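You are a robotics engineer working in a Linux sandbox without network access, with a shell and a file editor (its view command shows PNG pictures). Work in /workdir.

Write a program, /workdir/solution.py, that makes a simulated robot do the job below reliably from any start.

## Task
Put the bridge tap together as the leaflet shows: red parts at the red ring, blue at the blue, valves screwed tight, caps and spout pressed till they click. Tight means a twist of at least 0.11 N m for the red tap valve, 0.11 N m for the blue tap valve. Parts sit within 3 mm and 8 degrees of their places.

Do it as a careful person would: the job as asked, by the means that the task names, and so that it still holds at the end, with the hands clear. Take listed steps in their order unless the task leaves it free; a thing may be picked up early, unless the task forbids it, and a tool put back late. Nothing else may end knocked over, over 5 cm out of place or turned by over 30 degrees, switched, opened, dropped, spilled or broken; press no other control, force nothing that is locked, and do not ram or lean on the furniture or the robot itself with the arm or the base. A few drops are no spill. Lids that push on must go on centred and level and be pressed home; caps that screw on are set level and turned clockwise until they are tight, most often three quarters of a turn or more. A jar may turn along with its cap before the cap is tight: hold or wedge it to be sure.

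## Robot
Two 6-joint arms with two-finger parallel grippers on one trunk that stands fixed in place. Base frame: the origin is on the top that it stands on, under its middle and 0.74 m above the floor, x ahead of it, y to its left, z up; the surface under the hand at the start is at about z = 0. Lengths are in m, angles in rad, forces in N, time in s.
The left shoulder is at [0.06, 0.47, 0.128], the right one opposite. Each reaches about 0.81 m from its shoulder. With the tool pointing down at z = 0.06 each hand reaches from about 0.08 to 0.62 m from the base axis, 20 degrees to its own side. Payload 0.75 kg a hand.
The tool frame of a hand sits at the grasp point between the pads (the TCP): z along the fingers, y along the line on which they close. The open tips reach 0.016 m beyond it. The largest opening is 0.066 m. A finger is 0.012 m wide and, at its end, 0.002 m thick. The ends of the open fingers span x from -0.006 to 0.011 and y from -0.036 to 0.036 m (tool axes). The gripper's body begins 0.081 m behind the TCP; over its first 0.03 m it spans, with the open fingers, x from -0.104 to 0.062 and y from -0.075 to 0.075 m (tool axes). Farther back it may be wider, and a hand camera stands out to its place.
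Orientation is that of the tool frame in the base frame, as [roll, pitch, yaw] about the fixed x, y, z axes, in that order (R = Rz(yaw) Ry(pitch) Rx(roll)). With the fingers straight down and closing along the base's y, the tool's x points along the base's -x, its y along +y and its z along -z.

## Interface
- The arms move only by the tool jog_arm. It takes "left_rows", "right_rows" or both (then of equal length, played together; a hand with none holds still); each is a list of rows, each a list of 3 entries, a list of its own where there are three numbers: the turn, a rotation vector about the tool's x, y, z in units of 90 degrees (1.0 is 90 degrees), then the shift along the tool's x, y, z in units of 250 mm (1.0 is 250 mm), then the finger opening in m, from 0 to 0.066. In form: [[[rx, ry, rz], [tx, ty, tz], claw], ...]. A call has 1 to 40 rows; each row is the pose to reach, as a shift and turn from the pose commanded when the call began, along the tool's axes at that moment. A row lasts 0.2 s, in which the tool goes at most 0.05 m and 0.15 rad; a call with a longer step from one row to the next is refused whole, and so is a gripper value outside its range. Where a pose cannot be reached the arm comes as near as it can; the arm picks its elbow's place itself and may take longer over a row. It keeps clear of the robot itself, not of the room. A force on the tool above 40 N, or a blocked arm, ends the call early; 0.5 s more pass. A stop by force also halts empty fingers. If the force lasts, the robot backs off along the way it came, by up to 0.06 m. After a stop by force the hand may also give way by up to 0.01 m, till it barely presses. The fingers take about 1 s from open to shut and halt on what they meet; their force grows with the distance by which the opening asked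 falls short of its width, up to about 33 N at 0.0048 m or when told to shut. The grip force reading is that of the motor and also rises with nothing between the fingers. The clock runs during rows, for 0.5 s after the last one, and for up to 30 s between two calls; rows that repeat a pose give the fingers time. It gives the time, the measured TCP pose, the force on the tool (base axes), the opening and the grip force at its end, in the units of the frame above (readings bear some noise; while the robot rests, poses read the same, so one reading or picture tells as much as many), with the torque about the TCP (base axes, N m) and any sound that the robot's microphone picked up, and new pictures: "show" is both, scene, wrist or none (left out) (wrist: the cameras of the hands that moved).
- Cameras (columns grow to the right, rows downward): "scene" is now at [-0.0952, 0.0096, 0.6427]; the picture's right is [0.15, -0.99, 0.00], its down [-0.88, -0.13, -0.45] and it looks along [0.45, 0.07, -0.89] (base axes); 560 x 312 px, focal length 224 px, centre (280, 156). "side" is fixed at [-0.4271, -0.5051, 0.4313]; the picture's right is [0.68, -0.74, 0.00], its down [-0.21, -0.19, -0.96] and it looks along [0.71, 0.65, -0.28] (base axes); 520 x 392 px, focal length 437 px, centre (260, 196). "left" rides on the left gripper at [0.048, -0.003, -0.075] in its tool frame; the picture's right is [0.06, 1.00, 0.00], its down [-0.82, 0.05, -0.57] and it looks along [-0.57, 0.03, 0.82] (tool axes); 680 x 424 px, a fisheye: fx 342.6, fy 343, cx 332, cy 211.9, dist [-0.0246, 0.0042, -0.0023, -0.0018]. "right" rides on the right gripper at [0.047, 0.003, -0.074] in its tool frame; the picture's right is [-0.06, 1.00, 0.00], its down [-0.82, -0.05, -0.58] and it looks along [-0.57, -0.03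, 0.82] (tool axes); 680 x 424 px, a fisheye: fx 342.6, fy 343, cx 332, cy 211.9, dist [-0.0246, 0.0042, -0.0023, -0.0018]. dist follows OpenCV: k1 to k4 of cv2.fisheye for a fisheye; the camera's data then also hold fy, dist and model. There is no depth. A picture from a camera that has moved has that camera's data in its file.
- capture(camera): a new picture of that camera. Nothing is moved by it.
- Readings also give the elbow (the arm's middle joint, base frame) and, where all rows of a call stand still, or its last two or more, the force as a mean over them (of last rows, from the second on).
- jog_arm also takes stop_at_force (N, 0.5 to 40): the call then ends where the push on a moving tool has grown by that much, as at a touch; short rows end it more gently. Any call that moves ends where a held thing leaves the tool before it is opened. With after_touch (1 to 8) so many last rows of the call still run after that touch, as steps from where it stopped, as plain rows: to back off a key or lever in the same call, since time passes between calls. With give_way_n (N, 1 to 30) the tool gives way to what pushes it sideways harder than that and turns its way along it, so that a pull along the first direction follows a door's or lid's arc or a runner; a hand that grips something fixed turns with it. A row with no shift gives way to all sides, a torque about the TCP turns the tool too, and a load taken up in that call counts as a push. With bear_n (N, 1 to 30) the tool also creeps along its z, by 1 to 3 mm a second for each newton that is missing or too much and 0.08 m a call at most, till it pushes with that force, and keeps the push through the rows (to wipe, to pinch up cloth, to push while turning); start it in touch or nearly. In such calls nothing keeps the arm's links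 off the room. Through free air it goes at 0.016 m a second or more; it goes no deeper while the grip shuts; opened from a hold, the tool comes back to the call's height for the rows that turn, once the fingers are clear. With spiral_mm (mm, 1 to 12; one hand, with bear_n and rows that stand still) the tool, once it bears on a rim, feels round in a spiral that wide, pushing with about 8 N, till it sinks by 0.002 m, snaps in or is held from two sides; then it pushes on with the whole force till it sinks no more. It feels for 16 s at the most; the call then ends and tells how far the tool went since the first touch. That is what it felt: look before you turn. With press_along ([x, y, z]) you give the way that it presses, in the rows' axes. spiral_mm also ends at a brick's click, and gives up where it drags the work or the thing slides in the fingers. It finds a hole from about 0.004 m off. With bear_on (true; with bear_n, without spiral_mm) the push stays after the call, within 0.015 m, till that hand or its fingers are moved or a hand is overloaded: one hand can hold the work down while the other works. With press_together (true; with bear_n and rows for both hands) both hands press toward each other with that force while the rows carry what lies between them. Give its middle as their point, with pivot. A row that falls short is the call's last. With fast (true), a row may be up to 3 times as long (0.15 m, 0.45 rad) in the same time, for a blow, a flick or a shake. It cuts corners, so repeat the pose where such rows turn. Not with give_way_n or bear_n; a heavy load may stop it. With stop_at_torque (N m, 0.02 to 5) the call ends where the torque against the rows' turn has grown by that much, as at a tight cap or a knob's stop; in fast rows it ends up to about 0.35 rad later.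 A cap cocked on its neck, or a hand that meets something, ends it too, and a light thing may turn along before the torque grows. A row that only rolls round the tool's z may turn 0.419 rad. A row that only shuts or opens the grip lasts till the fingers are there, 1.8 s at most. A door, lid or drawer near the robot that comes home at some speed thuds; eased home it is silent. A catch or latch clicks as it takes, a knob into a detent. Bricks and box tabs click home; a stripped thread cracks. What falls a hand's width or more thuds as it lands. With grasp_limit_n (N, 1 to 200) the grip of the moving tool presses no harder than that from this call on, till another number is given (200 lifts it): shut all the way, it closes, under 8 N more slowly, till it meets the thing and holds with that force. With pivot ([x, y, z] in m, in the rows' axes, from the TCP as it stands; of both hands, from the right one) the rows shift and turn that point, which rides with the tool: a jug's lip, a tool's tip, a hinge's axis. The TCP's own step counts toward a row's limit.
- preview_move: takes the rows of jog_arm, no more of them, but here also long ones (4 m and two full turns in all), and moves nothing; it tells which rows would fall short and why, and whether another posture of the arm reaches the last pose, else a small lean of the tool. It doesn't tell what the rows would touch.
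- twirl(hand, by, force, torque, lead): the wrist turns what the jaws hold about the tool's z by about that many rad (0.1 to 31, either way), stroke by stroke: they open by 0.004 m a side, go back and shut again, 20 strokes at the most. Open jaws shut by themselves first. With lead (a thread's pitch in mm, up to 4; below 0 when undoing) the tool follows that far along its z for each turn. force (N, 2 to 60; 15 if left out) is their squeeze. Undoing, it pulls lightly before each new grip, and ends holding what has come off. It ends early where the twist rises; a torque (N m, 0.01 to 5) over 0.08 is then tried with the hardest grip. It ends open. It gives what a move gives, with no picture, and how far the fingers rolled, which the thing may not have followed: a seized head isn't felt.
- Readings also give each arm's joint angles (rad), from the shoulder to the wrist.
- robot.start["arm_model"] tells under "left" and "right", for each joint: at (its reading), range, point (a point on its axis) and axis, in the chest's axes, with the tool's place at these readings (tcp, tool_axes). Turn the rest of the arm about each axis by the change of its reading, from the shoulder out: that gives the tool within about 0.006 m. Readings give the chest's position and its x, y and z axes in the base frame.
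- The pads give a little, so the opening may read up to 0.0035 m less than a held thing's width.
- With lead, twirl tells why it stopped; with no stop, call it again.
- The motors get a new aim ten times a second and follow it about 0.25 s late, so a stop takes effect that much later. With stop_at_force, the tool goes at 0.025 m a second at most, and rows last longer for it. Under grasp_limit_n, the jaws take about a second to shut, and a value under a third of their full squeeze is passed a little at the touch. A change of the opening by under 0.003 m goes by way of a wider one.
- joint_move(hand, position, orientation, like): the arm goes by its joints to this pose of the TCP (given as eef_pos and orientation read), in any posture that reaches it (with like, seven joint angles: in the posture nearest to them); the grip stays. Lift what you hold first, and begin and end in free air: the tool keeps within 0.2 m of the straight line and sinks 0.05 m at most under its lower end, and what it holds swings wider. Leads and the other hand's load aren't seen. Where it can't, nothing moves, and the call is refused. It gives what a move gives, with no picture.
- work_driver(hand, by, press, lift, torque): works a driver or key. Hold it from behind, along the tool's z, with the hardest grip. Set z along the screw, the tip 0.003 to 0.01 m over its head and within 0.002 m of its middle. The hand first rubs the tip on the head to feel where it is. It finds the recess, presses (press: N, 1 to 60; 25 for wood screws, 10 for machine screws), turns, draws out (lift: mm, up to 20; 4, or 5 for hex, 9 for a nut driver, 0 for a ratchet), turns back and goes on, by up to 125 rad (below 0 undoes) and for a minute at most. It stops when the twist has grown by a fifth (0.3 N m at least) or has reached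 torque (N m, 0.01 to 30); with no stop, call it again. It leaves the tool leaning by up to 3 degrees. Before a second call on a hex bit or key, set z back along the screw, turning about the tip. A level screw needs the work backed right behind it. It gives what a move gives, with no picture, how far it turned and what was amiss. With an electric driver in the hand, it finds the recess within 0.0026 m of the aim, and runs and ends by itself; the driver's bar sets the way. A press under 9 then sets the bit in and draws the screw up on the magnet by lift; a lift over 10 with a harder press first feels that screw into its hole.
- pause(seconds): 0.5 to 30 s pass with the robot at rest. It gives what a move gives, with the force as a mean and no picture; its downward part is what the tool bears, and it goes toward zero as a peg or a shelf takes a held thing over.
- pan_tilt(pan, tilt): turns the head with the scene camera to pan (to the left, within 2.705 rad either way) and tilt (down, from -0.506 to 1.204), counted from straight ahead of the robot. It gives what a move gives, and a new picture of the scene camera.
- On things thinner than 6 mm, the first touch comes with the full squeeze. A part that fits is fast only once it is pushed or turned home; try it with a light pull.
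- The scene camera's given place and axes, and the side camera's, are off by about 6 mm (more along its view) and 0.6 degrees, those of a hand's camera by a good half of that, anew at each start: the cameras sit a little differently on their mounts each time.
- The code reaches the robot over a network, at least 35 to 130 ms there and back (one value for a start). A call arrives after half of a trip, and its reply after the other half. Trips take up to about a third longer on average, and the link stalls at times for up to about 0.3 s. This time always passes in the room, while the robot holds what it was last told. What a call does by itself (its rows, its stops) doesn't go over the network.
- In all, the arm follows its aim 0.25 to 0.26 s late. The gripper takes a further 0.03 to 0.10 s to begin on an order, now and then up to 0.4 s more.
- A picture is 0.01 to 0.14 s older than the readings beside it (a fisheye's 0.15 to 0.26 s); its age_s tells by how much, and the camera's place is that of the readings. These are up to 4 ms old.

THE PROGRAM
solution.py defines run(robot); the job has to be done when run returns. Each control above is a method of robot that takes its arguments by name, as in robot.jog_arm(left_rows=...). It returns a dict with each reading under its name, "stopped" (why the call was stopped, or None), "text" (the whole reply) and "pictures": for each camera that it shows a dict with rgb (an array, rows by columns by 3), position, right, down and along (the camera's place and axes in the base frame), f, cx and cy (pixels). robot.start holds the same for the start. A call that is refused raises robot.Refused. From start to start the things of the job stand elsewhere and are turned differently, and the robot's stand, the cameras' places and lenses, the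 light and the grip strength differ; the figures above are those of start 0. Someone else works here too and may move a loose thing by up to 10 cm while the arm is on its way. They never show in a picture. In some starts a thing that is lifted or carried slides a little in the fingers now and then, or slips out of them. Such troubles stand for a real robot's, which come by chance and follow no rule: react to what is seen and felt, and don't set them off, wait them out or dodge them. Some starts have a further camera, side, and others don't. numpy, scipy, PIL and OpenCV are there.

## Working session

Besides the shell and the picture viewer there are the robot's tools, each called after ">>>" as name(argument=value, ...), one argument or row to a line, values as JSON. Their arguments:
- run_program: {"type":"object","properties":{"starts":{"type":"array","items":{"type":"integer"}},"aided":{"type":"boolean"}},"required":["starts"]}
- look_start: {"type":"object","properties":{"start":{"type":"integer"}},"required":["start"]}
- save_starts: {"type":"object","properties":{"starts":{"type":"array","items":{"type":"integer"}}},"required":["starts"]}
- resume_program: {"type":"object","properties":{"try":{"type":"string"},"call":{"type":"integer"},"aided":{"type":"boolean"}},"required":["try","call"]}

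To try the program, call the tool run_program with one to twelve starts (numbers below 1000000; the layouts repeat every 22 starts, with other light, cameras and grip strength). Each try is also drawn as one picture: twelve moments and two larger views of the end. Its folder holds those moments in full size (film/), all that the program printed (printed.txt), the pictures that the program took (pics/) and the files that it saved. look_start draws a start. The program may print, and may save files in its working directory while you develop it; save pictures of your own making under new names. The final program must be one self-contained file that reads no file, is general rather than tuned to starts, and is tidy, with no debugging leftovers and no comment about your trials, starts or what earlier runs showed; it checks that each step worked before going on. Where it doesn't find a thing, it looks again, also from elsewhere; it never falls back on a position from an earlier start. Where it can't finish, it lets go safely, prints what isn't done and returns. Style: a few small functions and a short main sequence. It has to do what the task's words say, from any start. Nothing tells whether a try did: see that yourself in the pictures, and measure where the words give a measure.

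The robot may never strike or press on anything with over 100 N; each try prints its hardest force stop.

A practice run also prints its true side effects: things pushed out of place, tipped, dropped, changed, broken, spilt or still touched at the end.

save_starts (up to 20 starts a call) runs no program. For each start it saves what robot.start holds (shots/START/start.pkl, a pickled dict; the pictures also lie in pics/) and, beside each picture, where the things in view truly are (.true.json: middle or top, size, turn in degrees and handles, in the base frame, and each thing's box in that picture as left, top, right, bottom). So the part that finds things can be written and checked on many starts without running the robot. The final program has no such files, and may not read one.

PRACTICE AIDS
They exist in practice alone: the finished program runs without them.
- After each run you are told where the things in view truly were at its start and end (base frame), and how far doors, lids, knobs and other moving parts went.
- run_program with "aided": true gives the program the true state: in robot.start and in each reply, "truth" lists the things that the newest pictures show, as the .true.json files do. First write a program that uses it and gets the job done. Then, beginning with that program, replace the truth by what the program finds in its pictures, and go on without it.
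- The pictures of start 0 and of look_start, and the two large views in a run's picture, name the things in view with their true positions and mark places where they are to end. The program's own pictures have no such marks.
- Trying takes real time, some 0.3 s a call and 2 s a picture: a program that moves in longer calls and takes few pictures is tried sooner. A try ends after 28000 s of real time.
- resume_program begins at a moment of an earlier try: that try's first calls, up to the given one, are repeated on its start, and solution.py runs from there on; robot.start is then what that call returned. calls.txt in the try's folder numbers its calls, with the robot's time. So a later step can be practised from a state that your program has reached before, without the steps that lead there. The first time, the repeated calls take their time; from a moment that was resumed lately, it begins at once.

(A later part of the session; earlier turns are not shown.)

>>> run_program(
  starts=[97,105,98,100,110,119,127,131],
  aided=true,
)

```text
start 97: the program ran to its end; ended at 2353 s after 900 calls; force stops 0; side effects: mt spout is still touched; picture: runs/033_start97/film.png
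truly, at the start (base frame, m): bridge tap body middle [0.224, -0.026, 0.047], turned -149.0 degrees; valve shroud middle [0.483, 0.245, 0.02], turned -129.0 degrees; cross head middle [0.277, 0.396, 0.019], turned 54.0 degrees; valve shroud middle [0.066, 0.278, 0.013], turned -131.0 degrees; cross head middle [0.198, 0.184, 0.019], turned 138.0 degrees; red tap valve middle [0.444, 0.321, 0.05], turned 1.0 degrees; red index cap middle [0.268, -0.203, 0.008], turned 33.0 degrees; blue tap valve middle [0.369, 0.242, 0.053], turned 20.0 degrees; blue index cap middle [0.447, -0.314, 0.017], turned 106.0 degrees; swan neck spout middle [0.385, -0.42, 0.102], turned -88.0 degrees; bridge tap parts board middle [0.325, 0.275, 0.021], turned -90.0 degrees; bridge tap leaflet middle [0.615, -0.019, 0.133], turned -92.0 degrees; bridge tap parts board middle [0.342, -0.382, 0.05], turned -88.0 degrees
truly, at the end (base frame, m): bridge tap body middle [0.196, 0.015, 0.047], turned -169.0 degrees; valve shroud middle [0.27, 0.028, 0.099], turned -165.0 degrees; cross head middle [0.27, 0.03, 0.122], turned -89.0 degrees; valve shroud middle [0.122, 0.002, 0.099], turned -29.0 degrees; cross head middle [0.122, 0.002, 0.122], turned -174.0 degrees; red tap valve middle [0.27, 0.029, 0.099], turned -92.0 degrees; red index cap middle [0.27, 0.029, 0.14], turned 43.0 degrees; blue tap valve middle [0.122, 0.001, 0.099], turned -63.0 degrees; blue index cap middle [0.122, 0.001, 0.14], turned 57.0 degrees; swan neck spout middle [0.282, 0.345, 0.141], turned 153.0 degrees; bridge tap parts board middle [0.325, 0.275, 0.021], turned -90.0 degrees; bridge tap parts board middle [0.342, -0.382, 0.05], turned -88.0 degrees; brown spares box left lid wing middle [0.439, -0.709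, 0.002], turned to 0.0 degrees (shut 90.0, open 0.0); brown spares box tuck flap middle [0.56, -0.618, 0.002], turned to -0.0 degrees (shut 90.0, open 0.0); bridge tap leaflet middle [0.615, -0.019, 0.133], turned -92.0 degrees; brown spares box lid middle [0.56, -0.711, 0.002], turned to -0.0 degrees (shut 90.0, open 0.0)
truly, parts that move: brown spares box left lid wing turns from 90 (shut) to 0 (open) degrees: 0 at the start, 0 to 0 on the way, 0 at the end; brown spares box tuck flap turns from 90 (shut) to 0 (open) degrees: -0 at the start, -0 to -0 on the way, -0 at the end; brown spares box lid turns from 90 (shut) to 0 (open) degrees: -0 at the start, -0 to -0 on the way, -0 at the end
#492 Trouble: the spout is not seen on the tap.
#738 Trouble: no loose spout is in sight.
}, **options)
                 ~~~~~~~~~~~~~~~~~~^^^^^^^^^^^^^^^^^^^^^^^^^^^^^^^^^^^^^^^^^^
  File "solution.py", line 1553, in g
    if len(LOG)>MAXCALLS: raise KeyboardInterrupt('too many calls')
                          ^^^^^^^^^^^^^^^^^^^^^^^^^^^^^^^^^^^^^^^^^
KeyboardInterrupt: too many calls

start 105: the program ran to its end; ended at 1182 s after 466 calls; force stops 0; side effects: none; picture: runs/033_start105/film.png
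truly, at the start (base frame, m): bridge tap body middle [0.189, 0.203, 0.047], turned -157.0 degrees; valve shroud middle [0.522, 0.528, 0.013], turned 64.0 degrees; cross head middle [0.18, 0.586, 0.019], turned 24.0 degrees; valve shroud middle [0.441, 0.109, 0.013], turned 150.0 degrees; cross head middle [0.276, 0.54, 0.019], turned 155.0 degrees; red tap valve middle [0.438, 0.508, 0.05], turned 166.0 degrees; red index cap middle [0.202, -0.114, 0.017], turned -11.0 degrees; blue tap valve middle [0.484, 0.443, 0.041], turned -112.0 degrees; blue index cap middle [0.305, -0.037, 0.017], turned 60.0 degrees; swan neck spout middle [0.349, -0.169, 0.102], turned -82.0 degrees; brown spares box left lid wing middle [0.439, -0.509, 0.002], turned to 0.0 degrees (shut 90.0, open 0.0); brown spares box left back ear middle [0.425, -0.608, 0.002], turned to 0.0 degrees (shut 90.0, open 0.0); brown spares box lid middle [0.56, -0.511, 0.002], turned to -0.0 degrees (shut 90.0, open 0.0); brown spares box tuck flap middle [0.56, -0.418, 0.002], turned to -0.0 degrees (shut 90.0, open 0.0); brown spares box back wall middle [0.56, -0.607, 0.002], turned to -0.0 degrees (shut 90.0, open 0.0); brown spares box left wall top middle [0.385, -0.705, 0.002], turned to 0.0 degrees (shut 90.0, open 0.0)
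truly, at the end (base frame, m): bridge tap body middle [0.186, 0.209, 0.047], turned -158.0 degrees; valve shroud middle [0.117, 0.181, 0.099], turned 41.0 degrees; cross head middle [0.256, 0.237, 0.122], turned 22.0 degrees; valve shroud middle [0.257, 0.237, 0.099], turned 159.0 degrees; cross head middle [0.117, 0.18, 0.122], turned 112.0 degrees; red tap valve middle [0.256, 0.237, 0.099], turned 172.0 degrees; red index cap middle [0.256, 0.237, 0.14], turned -40.0 degrees; blue tap valve middle [0.117, 0.18, 0.099], turned -114.0 degrees; blue index cap middle [0.117, 0.18, 0.14], turned 99.0 degrees; swan neck spout middle [0.166, 0.258, 0.157], turned -158.0 degrees; bridge tap parts board middle [0.316, 0.485, 0.021], turned -89.0 degrees; brown spares box left lid wing middle [0.439, -0.509, 0.002], turned to 0.0 degrees (shut 90.0, open 0.0); brown spares box left back ear middle [0.425, -0.608, 0.002], turned to 0.0 degrees (shut 90.0, open 0.0); blue hinge carton middle [0.23, -0.68, 0.01], turned 86.0 degrees; brown spares box left inner wall middle [0.351, -0.705, 0.002], turned to 0.0 degrees (shut 90.0, open 0.0); brown spares box left wall top middle [0.385, -0.705, 0.002], turned to 0.0 degrees (shut 90.0, open 0.0)
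truly, parts that move: brown spares box left lid wing turns from 90 (shut) to 0 (open) degrees: 0 at the start, 0 to 0 on the way, 0 at the end; brown spares box left back ear turns from 90 (shut) to 0 (open) degrees: 0 at the start, 0 to 0 on the way, 0 at the end; brown spares box lid turns from 90 (shut) to 0 (open) degrees: -0 at the start, -0 to -0 on the way, -0 at the end; brown spares box tuck flap turns from 90 (shut) to 0 (open) degrees: -0 at the start, -0 to -0 on the way, -0 at the end; brown spares box back wall turns from 90 (shut) to 0 (open) degrees: -0 at the start, -0 to -0 on the way, -0 at the end; brown spares box left wall top turns from 90 (shut) to 0 (open) degrees: 0 at the start, 0 to 0 on the way, 0 at the end; brown spares box left inner wall turns from 90 (shut) to 0 (open) degrees: 0 at the start, 0 to 0 on the way, 0 at the end
#381 Trouble: the cap is no longer where it was.
#467 The tap is together.

start 98: the program ran to its end; ended at 1227 s after 514 calls; force stops 0; side effects: none; picture: runs/033_start98/film.png
truly, at the start (base frame, m): bridge tap body middle [0.276, -0.027, 0.047], turned -26.0 degrees; valve shroud middle [0.064, 0.259, 0.013], turned 87.0 degrees; cross head middle [0.399, 0.159, 0.019], turned -34.0 degrees; valve shroud middle [0.267, 0.356, 0.022], turned 174.0 degrees; cross head middle [0.223, 0.164, 0.019], turned 96.0 degrees; red tap valve middle [0.367, 0.309, 0.052], turned 48.0 degrees; red index cap middle [0.303, -0.187, 0.008], turned 23.0 degrees; blue tap valve middle [0.462, 0.282, 0.05], turned -161.0 degrees; blue index cap middle [0.433, -0.337, 0.017], turned -137.0 degrees; swan neck spout middle [0.351, -0.412, 0.102], turned -93.0 degrees; bridge tap parts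 board middle [0.325, 0.275, 0.021], turned -90.0 degrees; bridge tap leaflet middle [0.603, -0.028, 0.133], turned -89.0 degrees; bridge tap parts board middle [0.311, -0.37, 0.05], turned -93.0 degrees
truly, at the end (base frame, m): bridge tap body middle [0.275, -0.028, 0.047], turned -27.0 degrees; valve shroud middle [0.343, -0.062, 0.099], turned -118.0 degrees; cross head middle [0.209, 0.006, 0.122], turned -28.0 degrees; valve shroud middle [0.208, 0.005, 0.099], turned 103.0 degrees; cross head middle [0.343, -0.062, 0.122], turned 61.0 degrees; red tap valve middle [0.209, 0.006, 0.099], turned -28.0 degrees; red index cap middle [0.209, 0.006, 0.14], turned 14.0 degrees; blue tap valve middle [0.342, -0.062, 0.099], turned -88.0 degrees; blue index cap middle [0.342, -0.062, 0.14], turned -87.0 degrees; swan neck spout middle [0.252, -0.076, 0.157], turned -26.0 degrees; bridge tap parts board middle [0.31, -0.371, 0.05], turned -93.0 degrees; bridge tap parts board middle [0.325, 0.275, 0.021], turned -90.0 degrees; brown spares box left lid wing middle [0.439, -0.709, 0.002], turned to 0.0 degrees (shut 90.0, open 0.0); brown spares box tuck flap middle [0.56, -0.618, 0.002], turned to -0.0 degrees (shut 90.0, open 0.0)
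truly, parts that move: brown spares box left lid wing turns from 90 (shut) to 0 (open) degrees: 0 at the start, 0 to 0 on the way, 0 at the end; brown spares box tuck flap turns from 90 (shut) to 0 (open) degrees: -0 at the start, -0 to -0 on the way, -0 at the end; brown spares box lid turns from 90 (shut) to 0 (open) degrees: -0 at the start, -0 to -0 on the way, -0 at the end; brown spares box left back ear turns from 90 (shut) to 0 (open) degrees: 0 at the start, 0 to 0 on the way, 0 at the end
#367 Trouble: the cross head has left the fingers.
#515 The tap is together.

start 100: the program ran to its end; ended at 1051 s after 441 calls; force stops 0; side effects: none; picture: runs/033_start100/film.png
truly, at the start (base frame, m): bridge tap body middle [0.258, 0.084, 0.047], turned 31.0 degrees; valve shroud middle [0.277, 0.441, 0.022], turned 151.0 degrees; cross head middle [0.564, 0.428, 0.01], turned -164.0 degrees; valve shroud middle [0.227, 0.381, 0.022], turned -9.0 degrees; cross head middle [0.187, 0.284, 0.019], turned 9.0 degrees; red tap valve middle [0.497, 0.364, 0.041], turned -12.0 degrees; red index cap middle [0.256, -0.13, 0.017], turned 171.0 degrees; blue tap valve middle [0.385, 0.269, 0.05], turned 26.0 degrees; blue index cap middle [0.433, -0.206, 0.017], turned -66.0 degrees; swan neck spout middle [0.344, -0.275, 0.102], turned -97.0 degrees; bridge tap parts board middle [0.325, 0.375, 0.021], turned -90.0 degrees; bridge tap parts board middle [0.308, -0.23, 0.05], turned -97.0 degrees; bridge tap leaflet middle [0.62, -0.001, 0.133], turned -82.0 degrees
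truly, at the end (base frame, m): bridge tap body middle [0.256, 0.087, 0.047], turned 31.0 degrees; valve shroud middle [0.321, 0.125, 0.099], turned 152.0 degrees; cross head middle [0.192, 0.048, 0.122], turned -149.0 degrees; valve shroud middle [0.193, 0.049, 0.099], turned -4.0 degrees; cross head middle [0.321, 0.125, 0.122], turned 30.0 degrees; red tap valve middle [0.192, 0.049, 0.099], turned -13.0 degrees; red index cap middle [0.192, 0.049, 0.14], turned -159.0 degrees; blue tap valve middle [0.321, 0.126, 0.099], turned 30.0 degrees; blue index cap middle [0.321, 0.126, 0.14], turned 40.0 degrees; swan neck spout middle [0.284, 0.041, 0.157], turned 31.0 degrees; bridge tap parts board middle [0.325, 0.375, 0.021], turned -90.0 degrees; brown spares box left lid wing middle [0.439, -0.609, 0.002], turned to 0.0 degrees (shut 90.0, open 0.0); bridge tap parts board middle [0.308, -0.23, 0.05], turned -97.0 degrees; brown spares box tuck flap middle [0.56, -0.518, 0.002], turned to -0.0 degrees (shut 90.0, open 0.0); brown spares box left back ear middle [0.425, -0.708, 0.002], turned to 0.0 degrees (shut 90.0, open 0.0); brown spares box lid middle [0.56, -0.611, 0.002], turned to -0.0 degrees (shut 90.0, open 0.0)
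truly, parts that move: brown spares box left lid wing turns from 90 (shut) to 0 (open) degrees: 0 at the start, 0 to 0 on the way, 0 at the end; brown spares box tuck flap turns from 90 (shut) to 0 (open) degrees: -0 at the start, -0 to -0 on the way, -0 at the end; brown spares box left back ear turns from 90 (shut) to 0 (open) degrees: 0 at the start, 0 to 0 on the way, 0 at the end; brown spares box lid turns from 90 (shut) to 0 (open) degrees: -0 at the start, -0 to -0 on the way, -0 at the end
#303 Trouble: the fingers did not close well on the cross head.
#442 The tap is together.

start 110: the program ran to its end; ended at 1450 s after 569 calls; force stops 0; side effects: none; picture: runs/033_start110/film.png
truly, at the start (base frame, m): bridge tap body middle [0.146, 0.053, 0.047], turned -87.0 degrees; valve shroud middle [0.224, 0.405, 0.022], turned -171.0 degrees; cross head middle [0.395, 0.165, 0.01], turned -121.0 degrees; valve shroud middle [0.309, 0.101, 0.013], turned 78.0 degrees; cross head middle [0.239, 0.546, 0.01], turned 67.0 degrees; red tap valve middle [0.463, 0.338, 0.05], turned 130.0 degrees; red index cap middle [0.273, -0.093, 0.008], turned 113.0 degrees; blue tap valve middle [0.324, 0.258, 0.05], turned 72.0 degrees; blue index cap middle [0.346, -0.204, 0.017], turned 106.0 degrees; swan neck spout middle [0.325, -0.292, 0.102], turned -87.0 degrees; bridge tap parts board middle [0.325, 0.375, 0.021], turned -90.0 degrees; bridge tap parts board middle [0.281, -0.254, 0.05], turned -87.0 degrees; bridge tap leaflet middle [0.607, 0.0, 0.133], turned -90.0 degrees
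truly, at the end (base frame, m): bridge tap body middle [0.146, 0.052, 0.047], turned -87.0 degrees; valve shroud middle [0.143, 0.127, 0.099], turned 155.0 degrees; cross head middle [0.15, -0.023, 0.122], turned -88.0 degrees; valve shroud middle [0.15, -0.023, 0.099], turned 71.0 degrees; cross head middle [0.143, 0.127, 0.122], turned 3.0 degrees; red tap valve middle [0.142, 0.127, 0.099], turned -27.0 degrees; red index cap middle [0.142, 0.127, 0.14], turned 102.0 degrees; blue tap valve middle [0.15, -0.022, 0.099], turned 38.0 degrees; blue index cap middle [0.15, -0.022, 0.14], turned 95.0 degrees; swan neck spout middle [0.093, 0.049, 0.157], turned -86.0 degrees; bridge tap parts board middle [0.325, 0.375, 0.021], turned -90.0 degrees; brown spares box left lid wing middle [0.439, -0.609, 0.002], turned to 0.0 degrees (shut 90.0, open 0.0); bridge tap parts board middle [0.281, -0.254, 0.05], turned -87.0 degrees; brown spares box tuck flap middle [0.56, -0.518, 0.002], turned to -0.0 degrees (shut 90.0, open 0.0); brown spares box left back ear middle [0.425, -0.708, 0.002], turned to 0.0 degrees (shut 90.0, open 0.0); brown spares box lid middle [0.56, -0.611, 0.002], turned to -0.0 degrees (shut 90.0, open 0.0)
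truly, parts that move: brown spares box left lid wing turns from 90 (shut) to 0 (open) degrees: 0 at the start, 0 to 0 on the way, 0 at the end; brown spares box tuck flap turns from 90 (shut) to 0 (open) degrees: -0 at the start, -0 to -0 on the way, -0 at the end; brown spares box left back ear turns from 90 (shut) to 0 (open) degrees: 0 at the start, 0 to 0 on the way, 0 at the end; brown spares box lid turns from 90 (shut) to 0 (open) degrees: -0 at the start, -0 to -0 on the way, -0 at the end
#158 Trouble: the valve has left the fingers.
#176 Trouble: the valve has left the fingers.
#570 The tap is together.

start 119: the program ran to its end; ended at 1159 s after 485 calls; force stops 0; side effects: none; picture: runs/033_start119/film.png
truly, at the start (base frame, m): bridge tap body middle [0.224, -0.026, 0.047], turned -149.0 degrees; valve shroud middle [0.483, 0.245, 0.02], turned -129.0 degrees; cross head middle [0.277, 0.396, 0.019], turned 54.0 degrees; valve shroud middle [0.066, 0.278, 0.013], turned -131.0 degrees; cross head middle [0.198, 0.184, 0.019], turned 138.0 degrees; red tap valve middle [0.444, 0.321, 0.05], turned 1.0 degrees; red index cap middle [0.268, -0.203, 0.008], turned 33.0 degrees; blue tap valve middle [0.369, 0.242, 0.053], turned 20.0 degrees; blue index cap middle [0.447, -0.314, 0.017], turned 106.0 degrees; swan neck spout middle [0.385, -0.42, 0.102], turned -88.0 degrees; bridge tap parts board middle [0.325, 0.275, 0.021], turned -90.0 degrees; bridge tap leaflet middle [0.615, -0.019, 0.133], turned -92.0 degrees; bridge tap parts board middle [0.342, -0.382, 0.05], turned -88.0 degrees
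truly, at the end (base frame, m): bridge tap body middle [0.224, -0.025, 0.047], turned -149.0 degrees; valve shroud middle [0.289, 0.014, 0.099], turned 172.0 degrees; cross head middle [0.288, 0.013, 0.122], turned 31.0 degrees; valve shroud middle [0.16, -0.064, 0.099], turned 25.0 degrees; cross head middle [0.16, -0.063, 0.122], turned 121.0 degrees; red tap valve middle [0.288, 0.014, 0.099], turned -73.0 degrees; red index cap middle [0.288, 0.014, 0.14], turned 63.0 degrees; blue tap valve middle [0.159, -0.063, 0.099], turned -45.0 degrees; blue index cap middle [0.159, -0.063, 0.14], turned 77.0 degrees; swan neck spout middle [0.198, 0.022, 0.157], turned -152.0 degrees; bridge tap parts board middle [0.342, -0.382, 0.05], turned -88.0 degrees; bridge tap parts board middle [0.325, 0.275, 0.021], turned -90.0 degrees; brown spares box left lid wing middle [0.439, -0.709, 0.002], turned to 0.0 degrees (shut 90.0, open 0.0); brown spares box tuck flap middle [0.56, -0.618, 0.002], turned to -0.0 degrees (shut 90.0, open 0.0); brown spares box lid middle [0.56, -0.711, 0.002], turned to -0.0 degrees (shut 90.0, open 0.0)
truly, parts that move: brown spares box left lid wing turns from 90 (shut) to 0 (open) degrees: 0 at the start, 0 to 0 on the way, 0 at the end; brown spares box tuck flap turns from 90 (shut) to 0 (open) degrees: -0 at the start, -0 to -0 on the way, -0 at the end; brown spares box lid turns from 90 (shut) to 0 (open) degrees: -0 at the start, -0 to -0 on the way, -0 at the end
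#486 The tap is together.

start 127: the program ran to its end; ended at 1166 s after 460 calls; force stops 0; side effects: none; picture: runs/033_start127/film.png
truly, at the start (base frame, m): bridge tap body middle [0.189, 0.203, 0.047], turned -157.0 degrees; valve shroud middle [0.522, 0.528, 0.013], turned 64.0 degrees; cross head middle [0.18, 0.586, 0.019], turned 24.0 degrees; valve shroud middle [0.441, 0.109, 0.013], turned 150.0 degrees; cross head middle [0.276, 0.54, 0.019], turned 155.0 degrees; red tap valve middle [0.438, 0.508, 0.05], turned 166.0 degrees; red index cap middle [0.202, -0.114, 0.017], turned -11.0 degrees; blue tap valve middle [0.484, 0.443, 0.041], turned -112.0 degrees; blue index cap middle [0.305, -0.037, 0.017], turned 60.0 degrees; swan neck spout middle [0.349, -0.169, 0.102], turned -82.0 degrees; brown spares box left lid wing middle [0.439, -0.509, 0.002], turned to 0.0 degrees (shut 90.0, open 0.0); brown spares box left back ear middle [0.425, -0.608, 0.002], turned to 0.0 degrees (shut 90.0, open 0.0); brown spares box lid middle [0.56, -0.511, 0.002], turned to -0.0 degrees (shut 90.0, open 0.0); brown spares box tuck flap middle [0.56, -0.418, 0.002], turned to -0.0 degrees (shut 90.0, open 0.0); bridge tap parts board middle [0.316, 0.485, 0.021], turned -89.0 degrees; brown spares box back wall middle [0.56, -0.607, 0.002], turned to -0.0 degrees (shut 90.0, open 0.0)
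truly, at the end (base frame, m): bridge tap body middle [0.185, 0.208, 0.047], turned -159.0 degrees; valve shroud middle [0.115, 0.18, 0.099], turned 52.0 degrees; cross head middle [0.255, 0.234, 0.122], turned 21.0 degrees; valve shroud middle [0.256, 0.234, 0.099], turned 160.0 degrees; cross head middle [0.115, 0.18, 0.122], turned 111.0 degrees; red tap valve middle [0.255, 0.235, 0.099], turned 142.0 degrees; red index cap middle [0.255, 0.235, 0.14], turned -39.0 degrees; blue tap valve middle [0.115, 0.181, 0.099], turned -129.0 degrees; blue index cap middle [0.115, 0.181, 0.14], turned 97.0 degrees; swan neck spout middle [0.166, 0.258, 0.157], turned -159.0 degrees; bridge tap parts board middle [0.316, 0.485, 0.021], turned -89.0 degrees; brown spares box left lid wing middle [0.439, -0.509, 0.002], turned to 0.0 degrees (shut 90.0, open 0.0); brown spares box left back ear middle [0.425, -0.608, 0.002], turned to 0.0 degrees (shut 90.0, open 0.0); blue hinge carton middle [0.23, -0.68, 0.01], turned 86.0 degrees; brown spares box left inner wall middle [0.351, -0.705, 0.002], turned to 0.0 degrees (shut 90.0, open 0.0); brown spares box left wall top middle [0.385, -0.705, 0.002], turned to 0.0 degrees (shut 90.0, open 0.0)
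truly, parts that move: brown spares box left lid wing turns from 90 (shut) to 0 (open) degrees: 0 at the start, 0 to 0 on the way, 0 at the end; brown spares box left back ear turns from 90 (shut) to 0 (open) degrees: 0 at the start, 0 to 0 on the way, 0 at the end; brown spares box lid turns from 90 (shut) to 0 (open) degrees: -0 at the start, -0 to -0 on the way, -0 at the end; brown spares box tuck flap turns from 90 (shut) to 0 (open) degrees: -0 at the start, -0 to -0 on the way, -0 at the end; brown spares box back wall turns from 90 (shut) to 0 (open) degrees: -0 at the start, -0 to -0 on the way, -0 at the end; brown spares box left inner wall turns from 90 (shut) to 0 (open) degrees: 0 at the start, 0 to 0 on the way, 0 at the end; brown spares box left wall top turns from 90 (shut) to 0 (open) degrees: 0 at the start, 0 to 0 on the way, 0 at the end
#461 The tap is together.

start 131: the program ran to its end; ended at 2613 s after 900 calls; force stops 0; side effects: none; picture: runs/033_start131/film.png
truly, at the start (base frame, m): bridge tap body middle [0.249, -0.028, 0.047], turned 80.0 degrees; valve shroud middle [0.406, 0.064, 0.013], turned 141.0 degrees; cross head middle [0.333, 0.428, 0.01], turned 37.0 degrees; valve shroud middle [0.05, 0.191, 0.013], turned -130.0 degrees; cross head middle [0.202, 0.376, 0.019], turned 87.0 degrees; red tap valve middle [0.452, 0.325, 0.05], turned -67.0 degrees; red index cap middle [0.168, -0.219, 0.017], turned -37.0 degrees; blue tap valve middle [0.425, 0.127, 0.041], turned 119.0 degrees; blue index cap middle [0.319, -0.224, 0.017], turned 57.0 degrees; swan neck spout middle [0.327, -0.36, 0.102], turned -89.0 degrees; bridge tap leaflet middle [0.588, -0.089, 0.133], turned -96.0 degrees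; bridge tap parts board middle [0.325, 0.275, 0.021], turned -90.0 degrees; bridge tap parts board middle [0.285, -0.321, 0.05], turned -89.0 degrees
truly, at the end (base frame, m): bridge tap body middle [0.246, -0.027, 0.047], turned 81.0 degrees; valve shroud middle [0.234, -0.103, 0.099], turned 82.0 degrees; cross head middle [0.333, 0.428, 0.01], turned 37.0 degrees; valve shroud middle [0.259, 0.046, 0.099], turned -68.0 degrees; cross head middle [0.202, 0.376, 0.019], turned 87.0 degrees; red tap valve middle [0.234, -0.101, 0.099], turned -158.0 degrees; red index cap middle [0.168, -0.219, 0.017], turned -37.0 degrees; blue tap valve middle [0.259, 0.046, 0.099], turned 111.0 degrees; blue index cap middle [0.319, -0.224, 0.017], turned 57.0 degrees; swan neck spout middle [0.327, -0.36, 0.102], turned -89.0 degrees; bridge tap leaflet middle [0.588, -0.089, 0.133], turned -96.0 degrees; bridge tap parts board middle [0.285, -0.321, 0.05], turned -89.0 degrees; bridge tap parts board middle [0.325, 0.275, 0.021], turned -90.0 degrees; spares box leaflet middle [0.756, -0.463, 0.133], turned 0.0 degrees
truly, parts that move: brown spares box left lid wing turns from 90 (shut) to 0 (open) degrees: 0 at the start, 0 to 0 on the way, 0 at the end; brown spares box tuck flap turns from 90 (shut) to 0 (open) degrees: -0 at the start, -0 to -0 on the way, -0 at the end; brown spares box lid turns from 90 (shut) to 0 (open) degrees: -0 at the start, -0 to -0 on the way, -0 at the end; brown spares box left back ear turns from 90 (shut) to 0 (open) degrees: 0 at the start, 0 to 0 on the way, 0 at the end; brown spares box right lid wing turns from 90 (shut) to 0 (open) degrees: 0 at the start, 0 to 0 on the way, 0 at the end; brown spares box back wall turns from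 90 (shut) to 0 (open) degrees: -0 at the start, -0 to -0 on the way, -0 at the end
#241 Trouble: the shroud has left the fingers.
#310 Trouble: the shroud is not seen on the tap.
#429 Trouble: the shroud is no longer where it was.
#550 Trouble: no loose shroud is in sight.
#680 Trouble: no loose shroud is in sight.
#817 Trouble: no loose shroud is in sight.
camera=self.name)["pictures"][self.name]
              ~~~~~~~~~~~~~~~~~~^^^^^^^^^^^^^^^^^^
  File "solution.py", line 1553, in g
    if len(LOG)>MAXCALLS: raise KeyboardInterrupt('too many calls')
                          ^^^^^^^^^^^^^^^^^^^^^^^^^^^^^^^^^^^^^^^^^
KeyboardInterrupt: too many calls
```

```bash
cd /workdir/tools; python3 sm.py 033 2>&1 | cut -c1-220 | head -120
```

```text
## 033_start100
 | bva@6 SURVEYeeeeeeeeTpsm | rva@138 Tpsm | bsh@209 Tpm | rsh@238 Tpm | bhe@268 Tpm | rhe@297 T <fingers did not close well on the cr> SURVEYe | rhe@310 Tpm | bca@340 Tpm | rca@364 Tpm | msp@387 Tpwwwm | bhe@432 m | rhe
## 033_start105
 | bva@6 SURVEYeeeeeeeeeTpsm | rva@155 Tpsm | bsh@236 Tpm | rsh@266 Tpm | bhe@296 Tpm | rhe@325 Tpm | bca@354 Tpm | rca@378 T <cap is no longer where it was.> SURVEYe | rca@388 Tpm | msp@413 Tpwwwm | bhe@457 m | rhe@461 
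## 033_start110
 | bva@6 SURVEYeeeeeeeeTpsm | rva@148 Tp{#157  the held thing left the too}{#157 thud} <valve has left the fingers.> SURVEYe | rva@166 TDOWN{#175  the held thing left the too} <valve has left the fingers.> SURVEYe | rva@
## 033_start119
 | bva@6 SURVEYeeeeeeeeeeTpsm | rva@160 Tpsm | bsh@239 Tpm | rsh@269 Tpm | bhe@299 Tppm | rhe@340 Tpm | bca@370 Tpm | rca@394 Tpm | msp@418 TpwwwmADJTm | bhe@476 m | rhe@480 m <The tap is together.>  <cpu 210> 
## 033_start127
 | bva@6 SURVEYeeeeeeeeeTpsm | rva@142 Tpsm | bsh@223 Tpm | rsh@253 Tpm | bhe@284 Tpm | rhe@313 Tpppm | bca@360 Tpm | rca@383 Tpm | msp@407 Tpwwwm | bhe@451 m | rhe@455 m <The tap is together.>  <cpu 232> 
## 033_start131
 | bva@6 SURVEYeeeeeeeeTpsm | rva@148 Tpsm | bsh@233 T{#240  the held thing left the too} <shroud has left the fingers.> SURVEYe | bsh@249 Tpm | rsh@279 Tpm <shroud is not seen on the tap.> SURVEY | rsh@311 SURVEYAROUNDe
## 033_start97
 | bva@6 SURVEYeeeeeeeeeeTpsm | rva@146 Tpps{body#200 [0. 4. 1.]}m | bsh@239 Tpm | rsh@268 Tpm | bhe@298 Tppm | rhe@340 Tpm | bca@369 Tpm | rca@393 Tpm | msp@416 TpwwwpwwmADJT{body#482 [-29.  35. -21.]}{#482 pop}m <spout
## 033_start98
 | bva@6 SURVEYeeeeeeeeTpsm | rva@156 Tpsm | bsh@228 Tppm | rsh@266 Tpm | bhe@296 TDOWNeTppm | rhe@359 T{#366  the held thing left the too} <cross head has left the fingers.> SURVEYeee | rhe@384 Tpm | bca@414 Tpm | rca@4
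```

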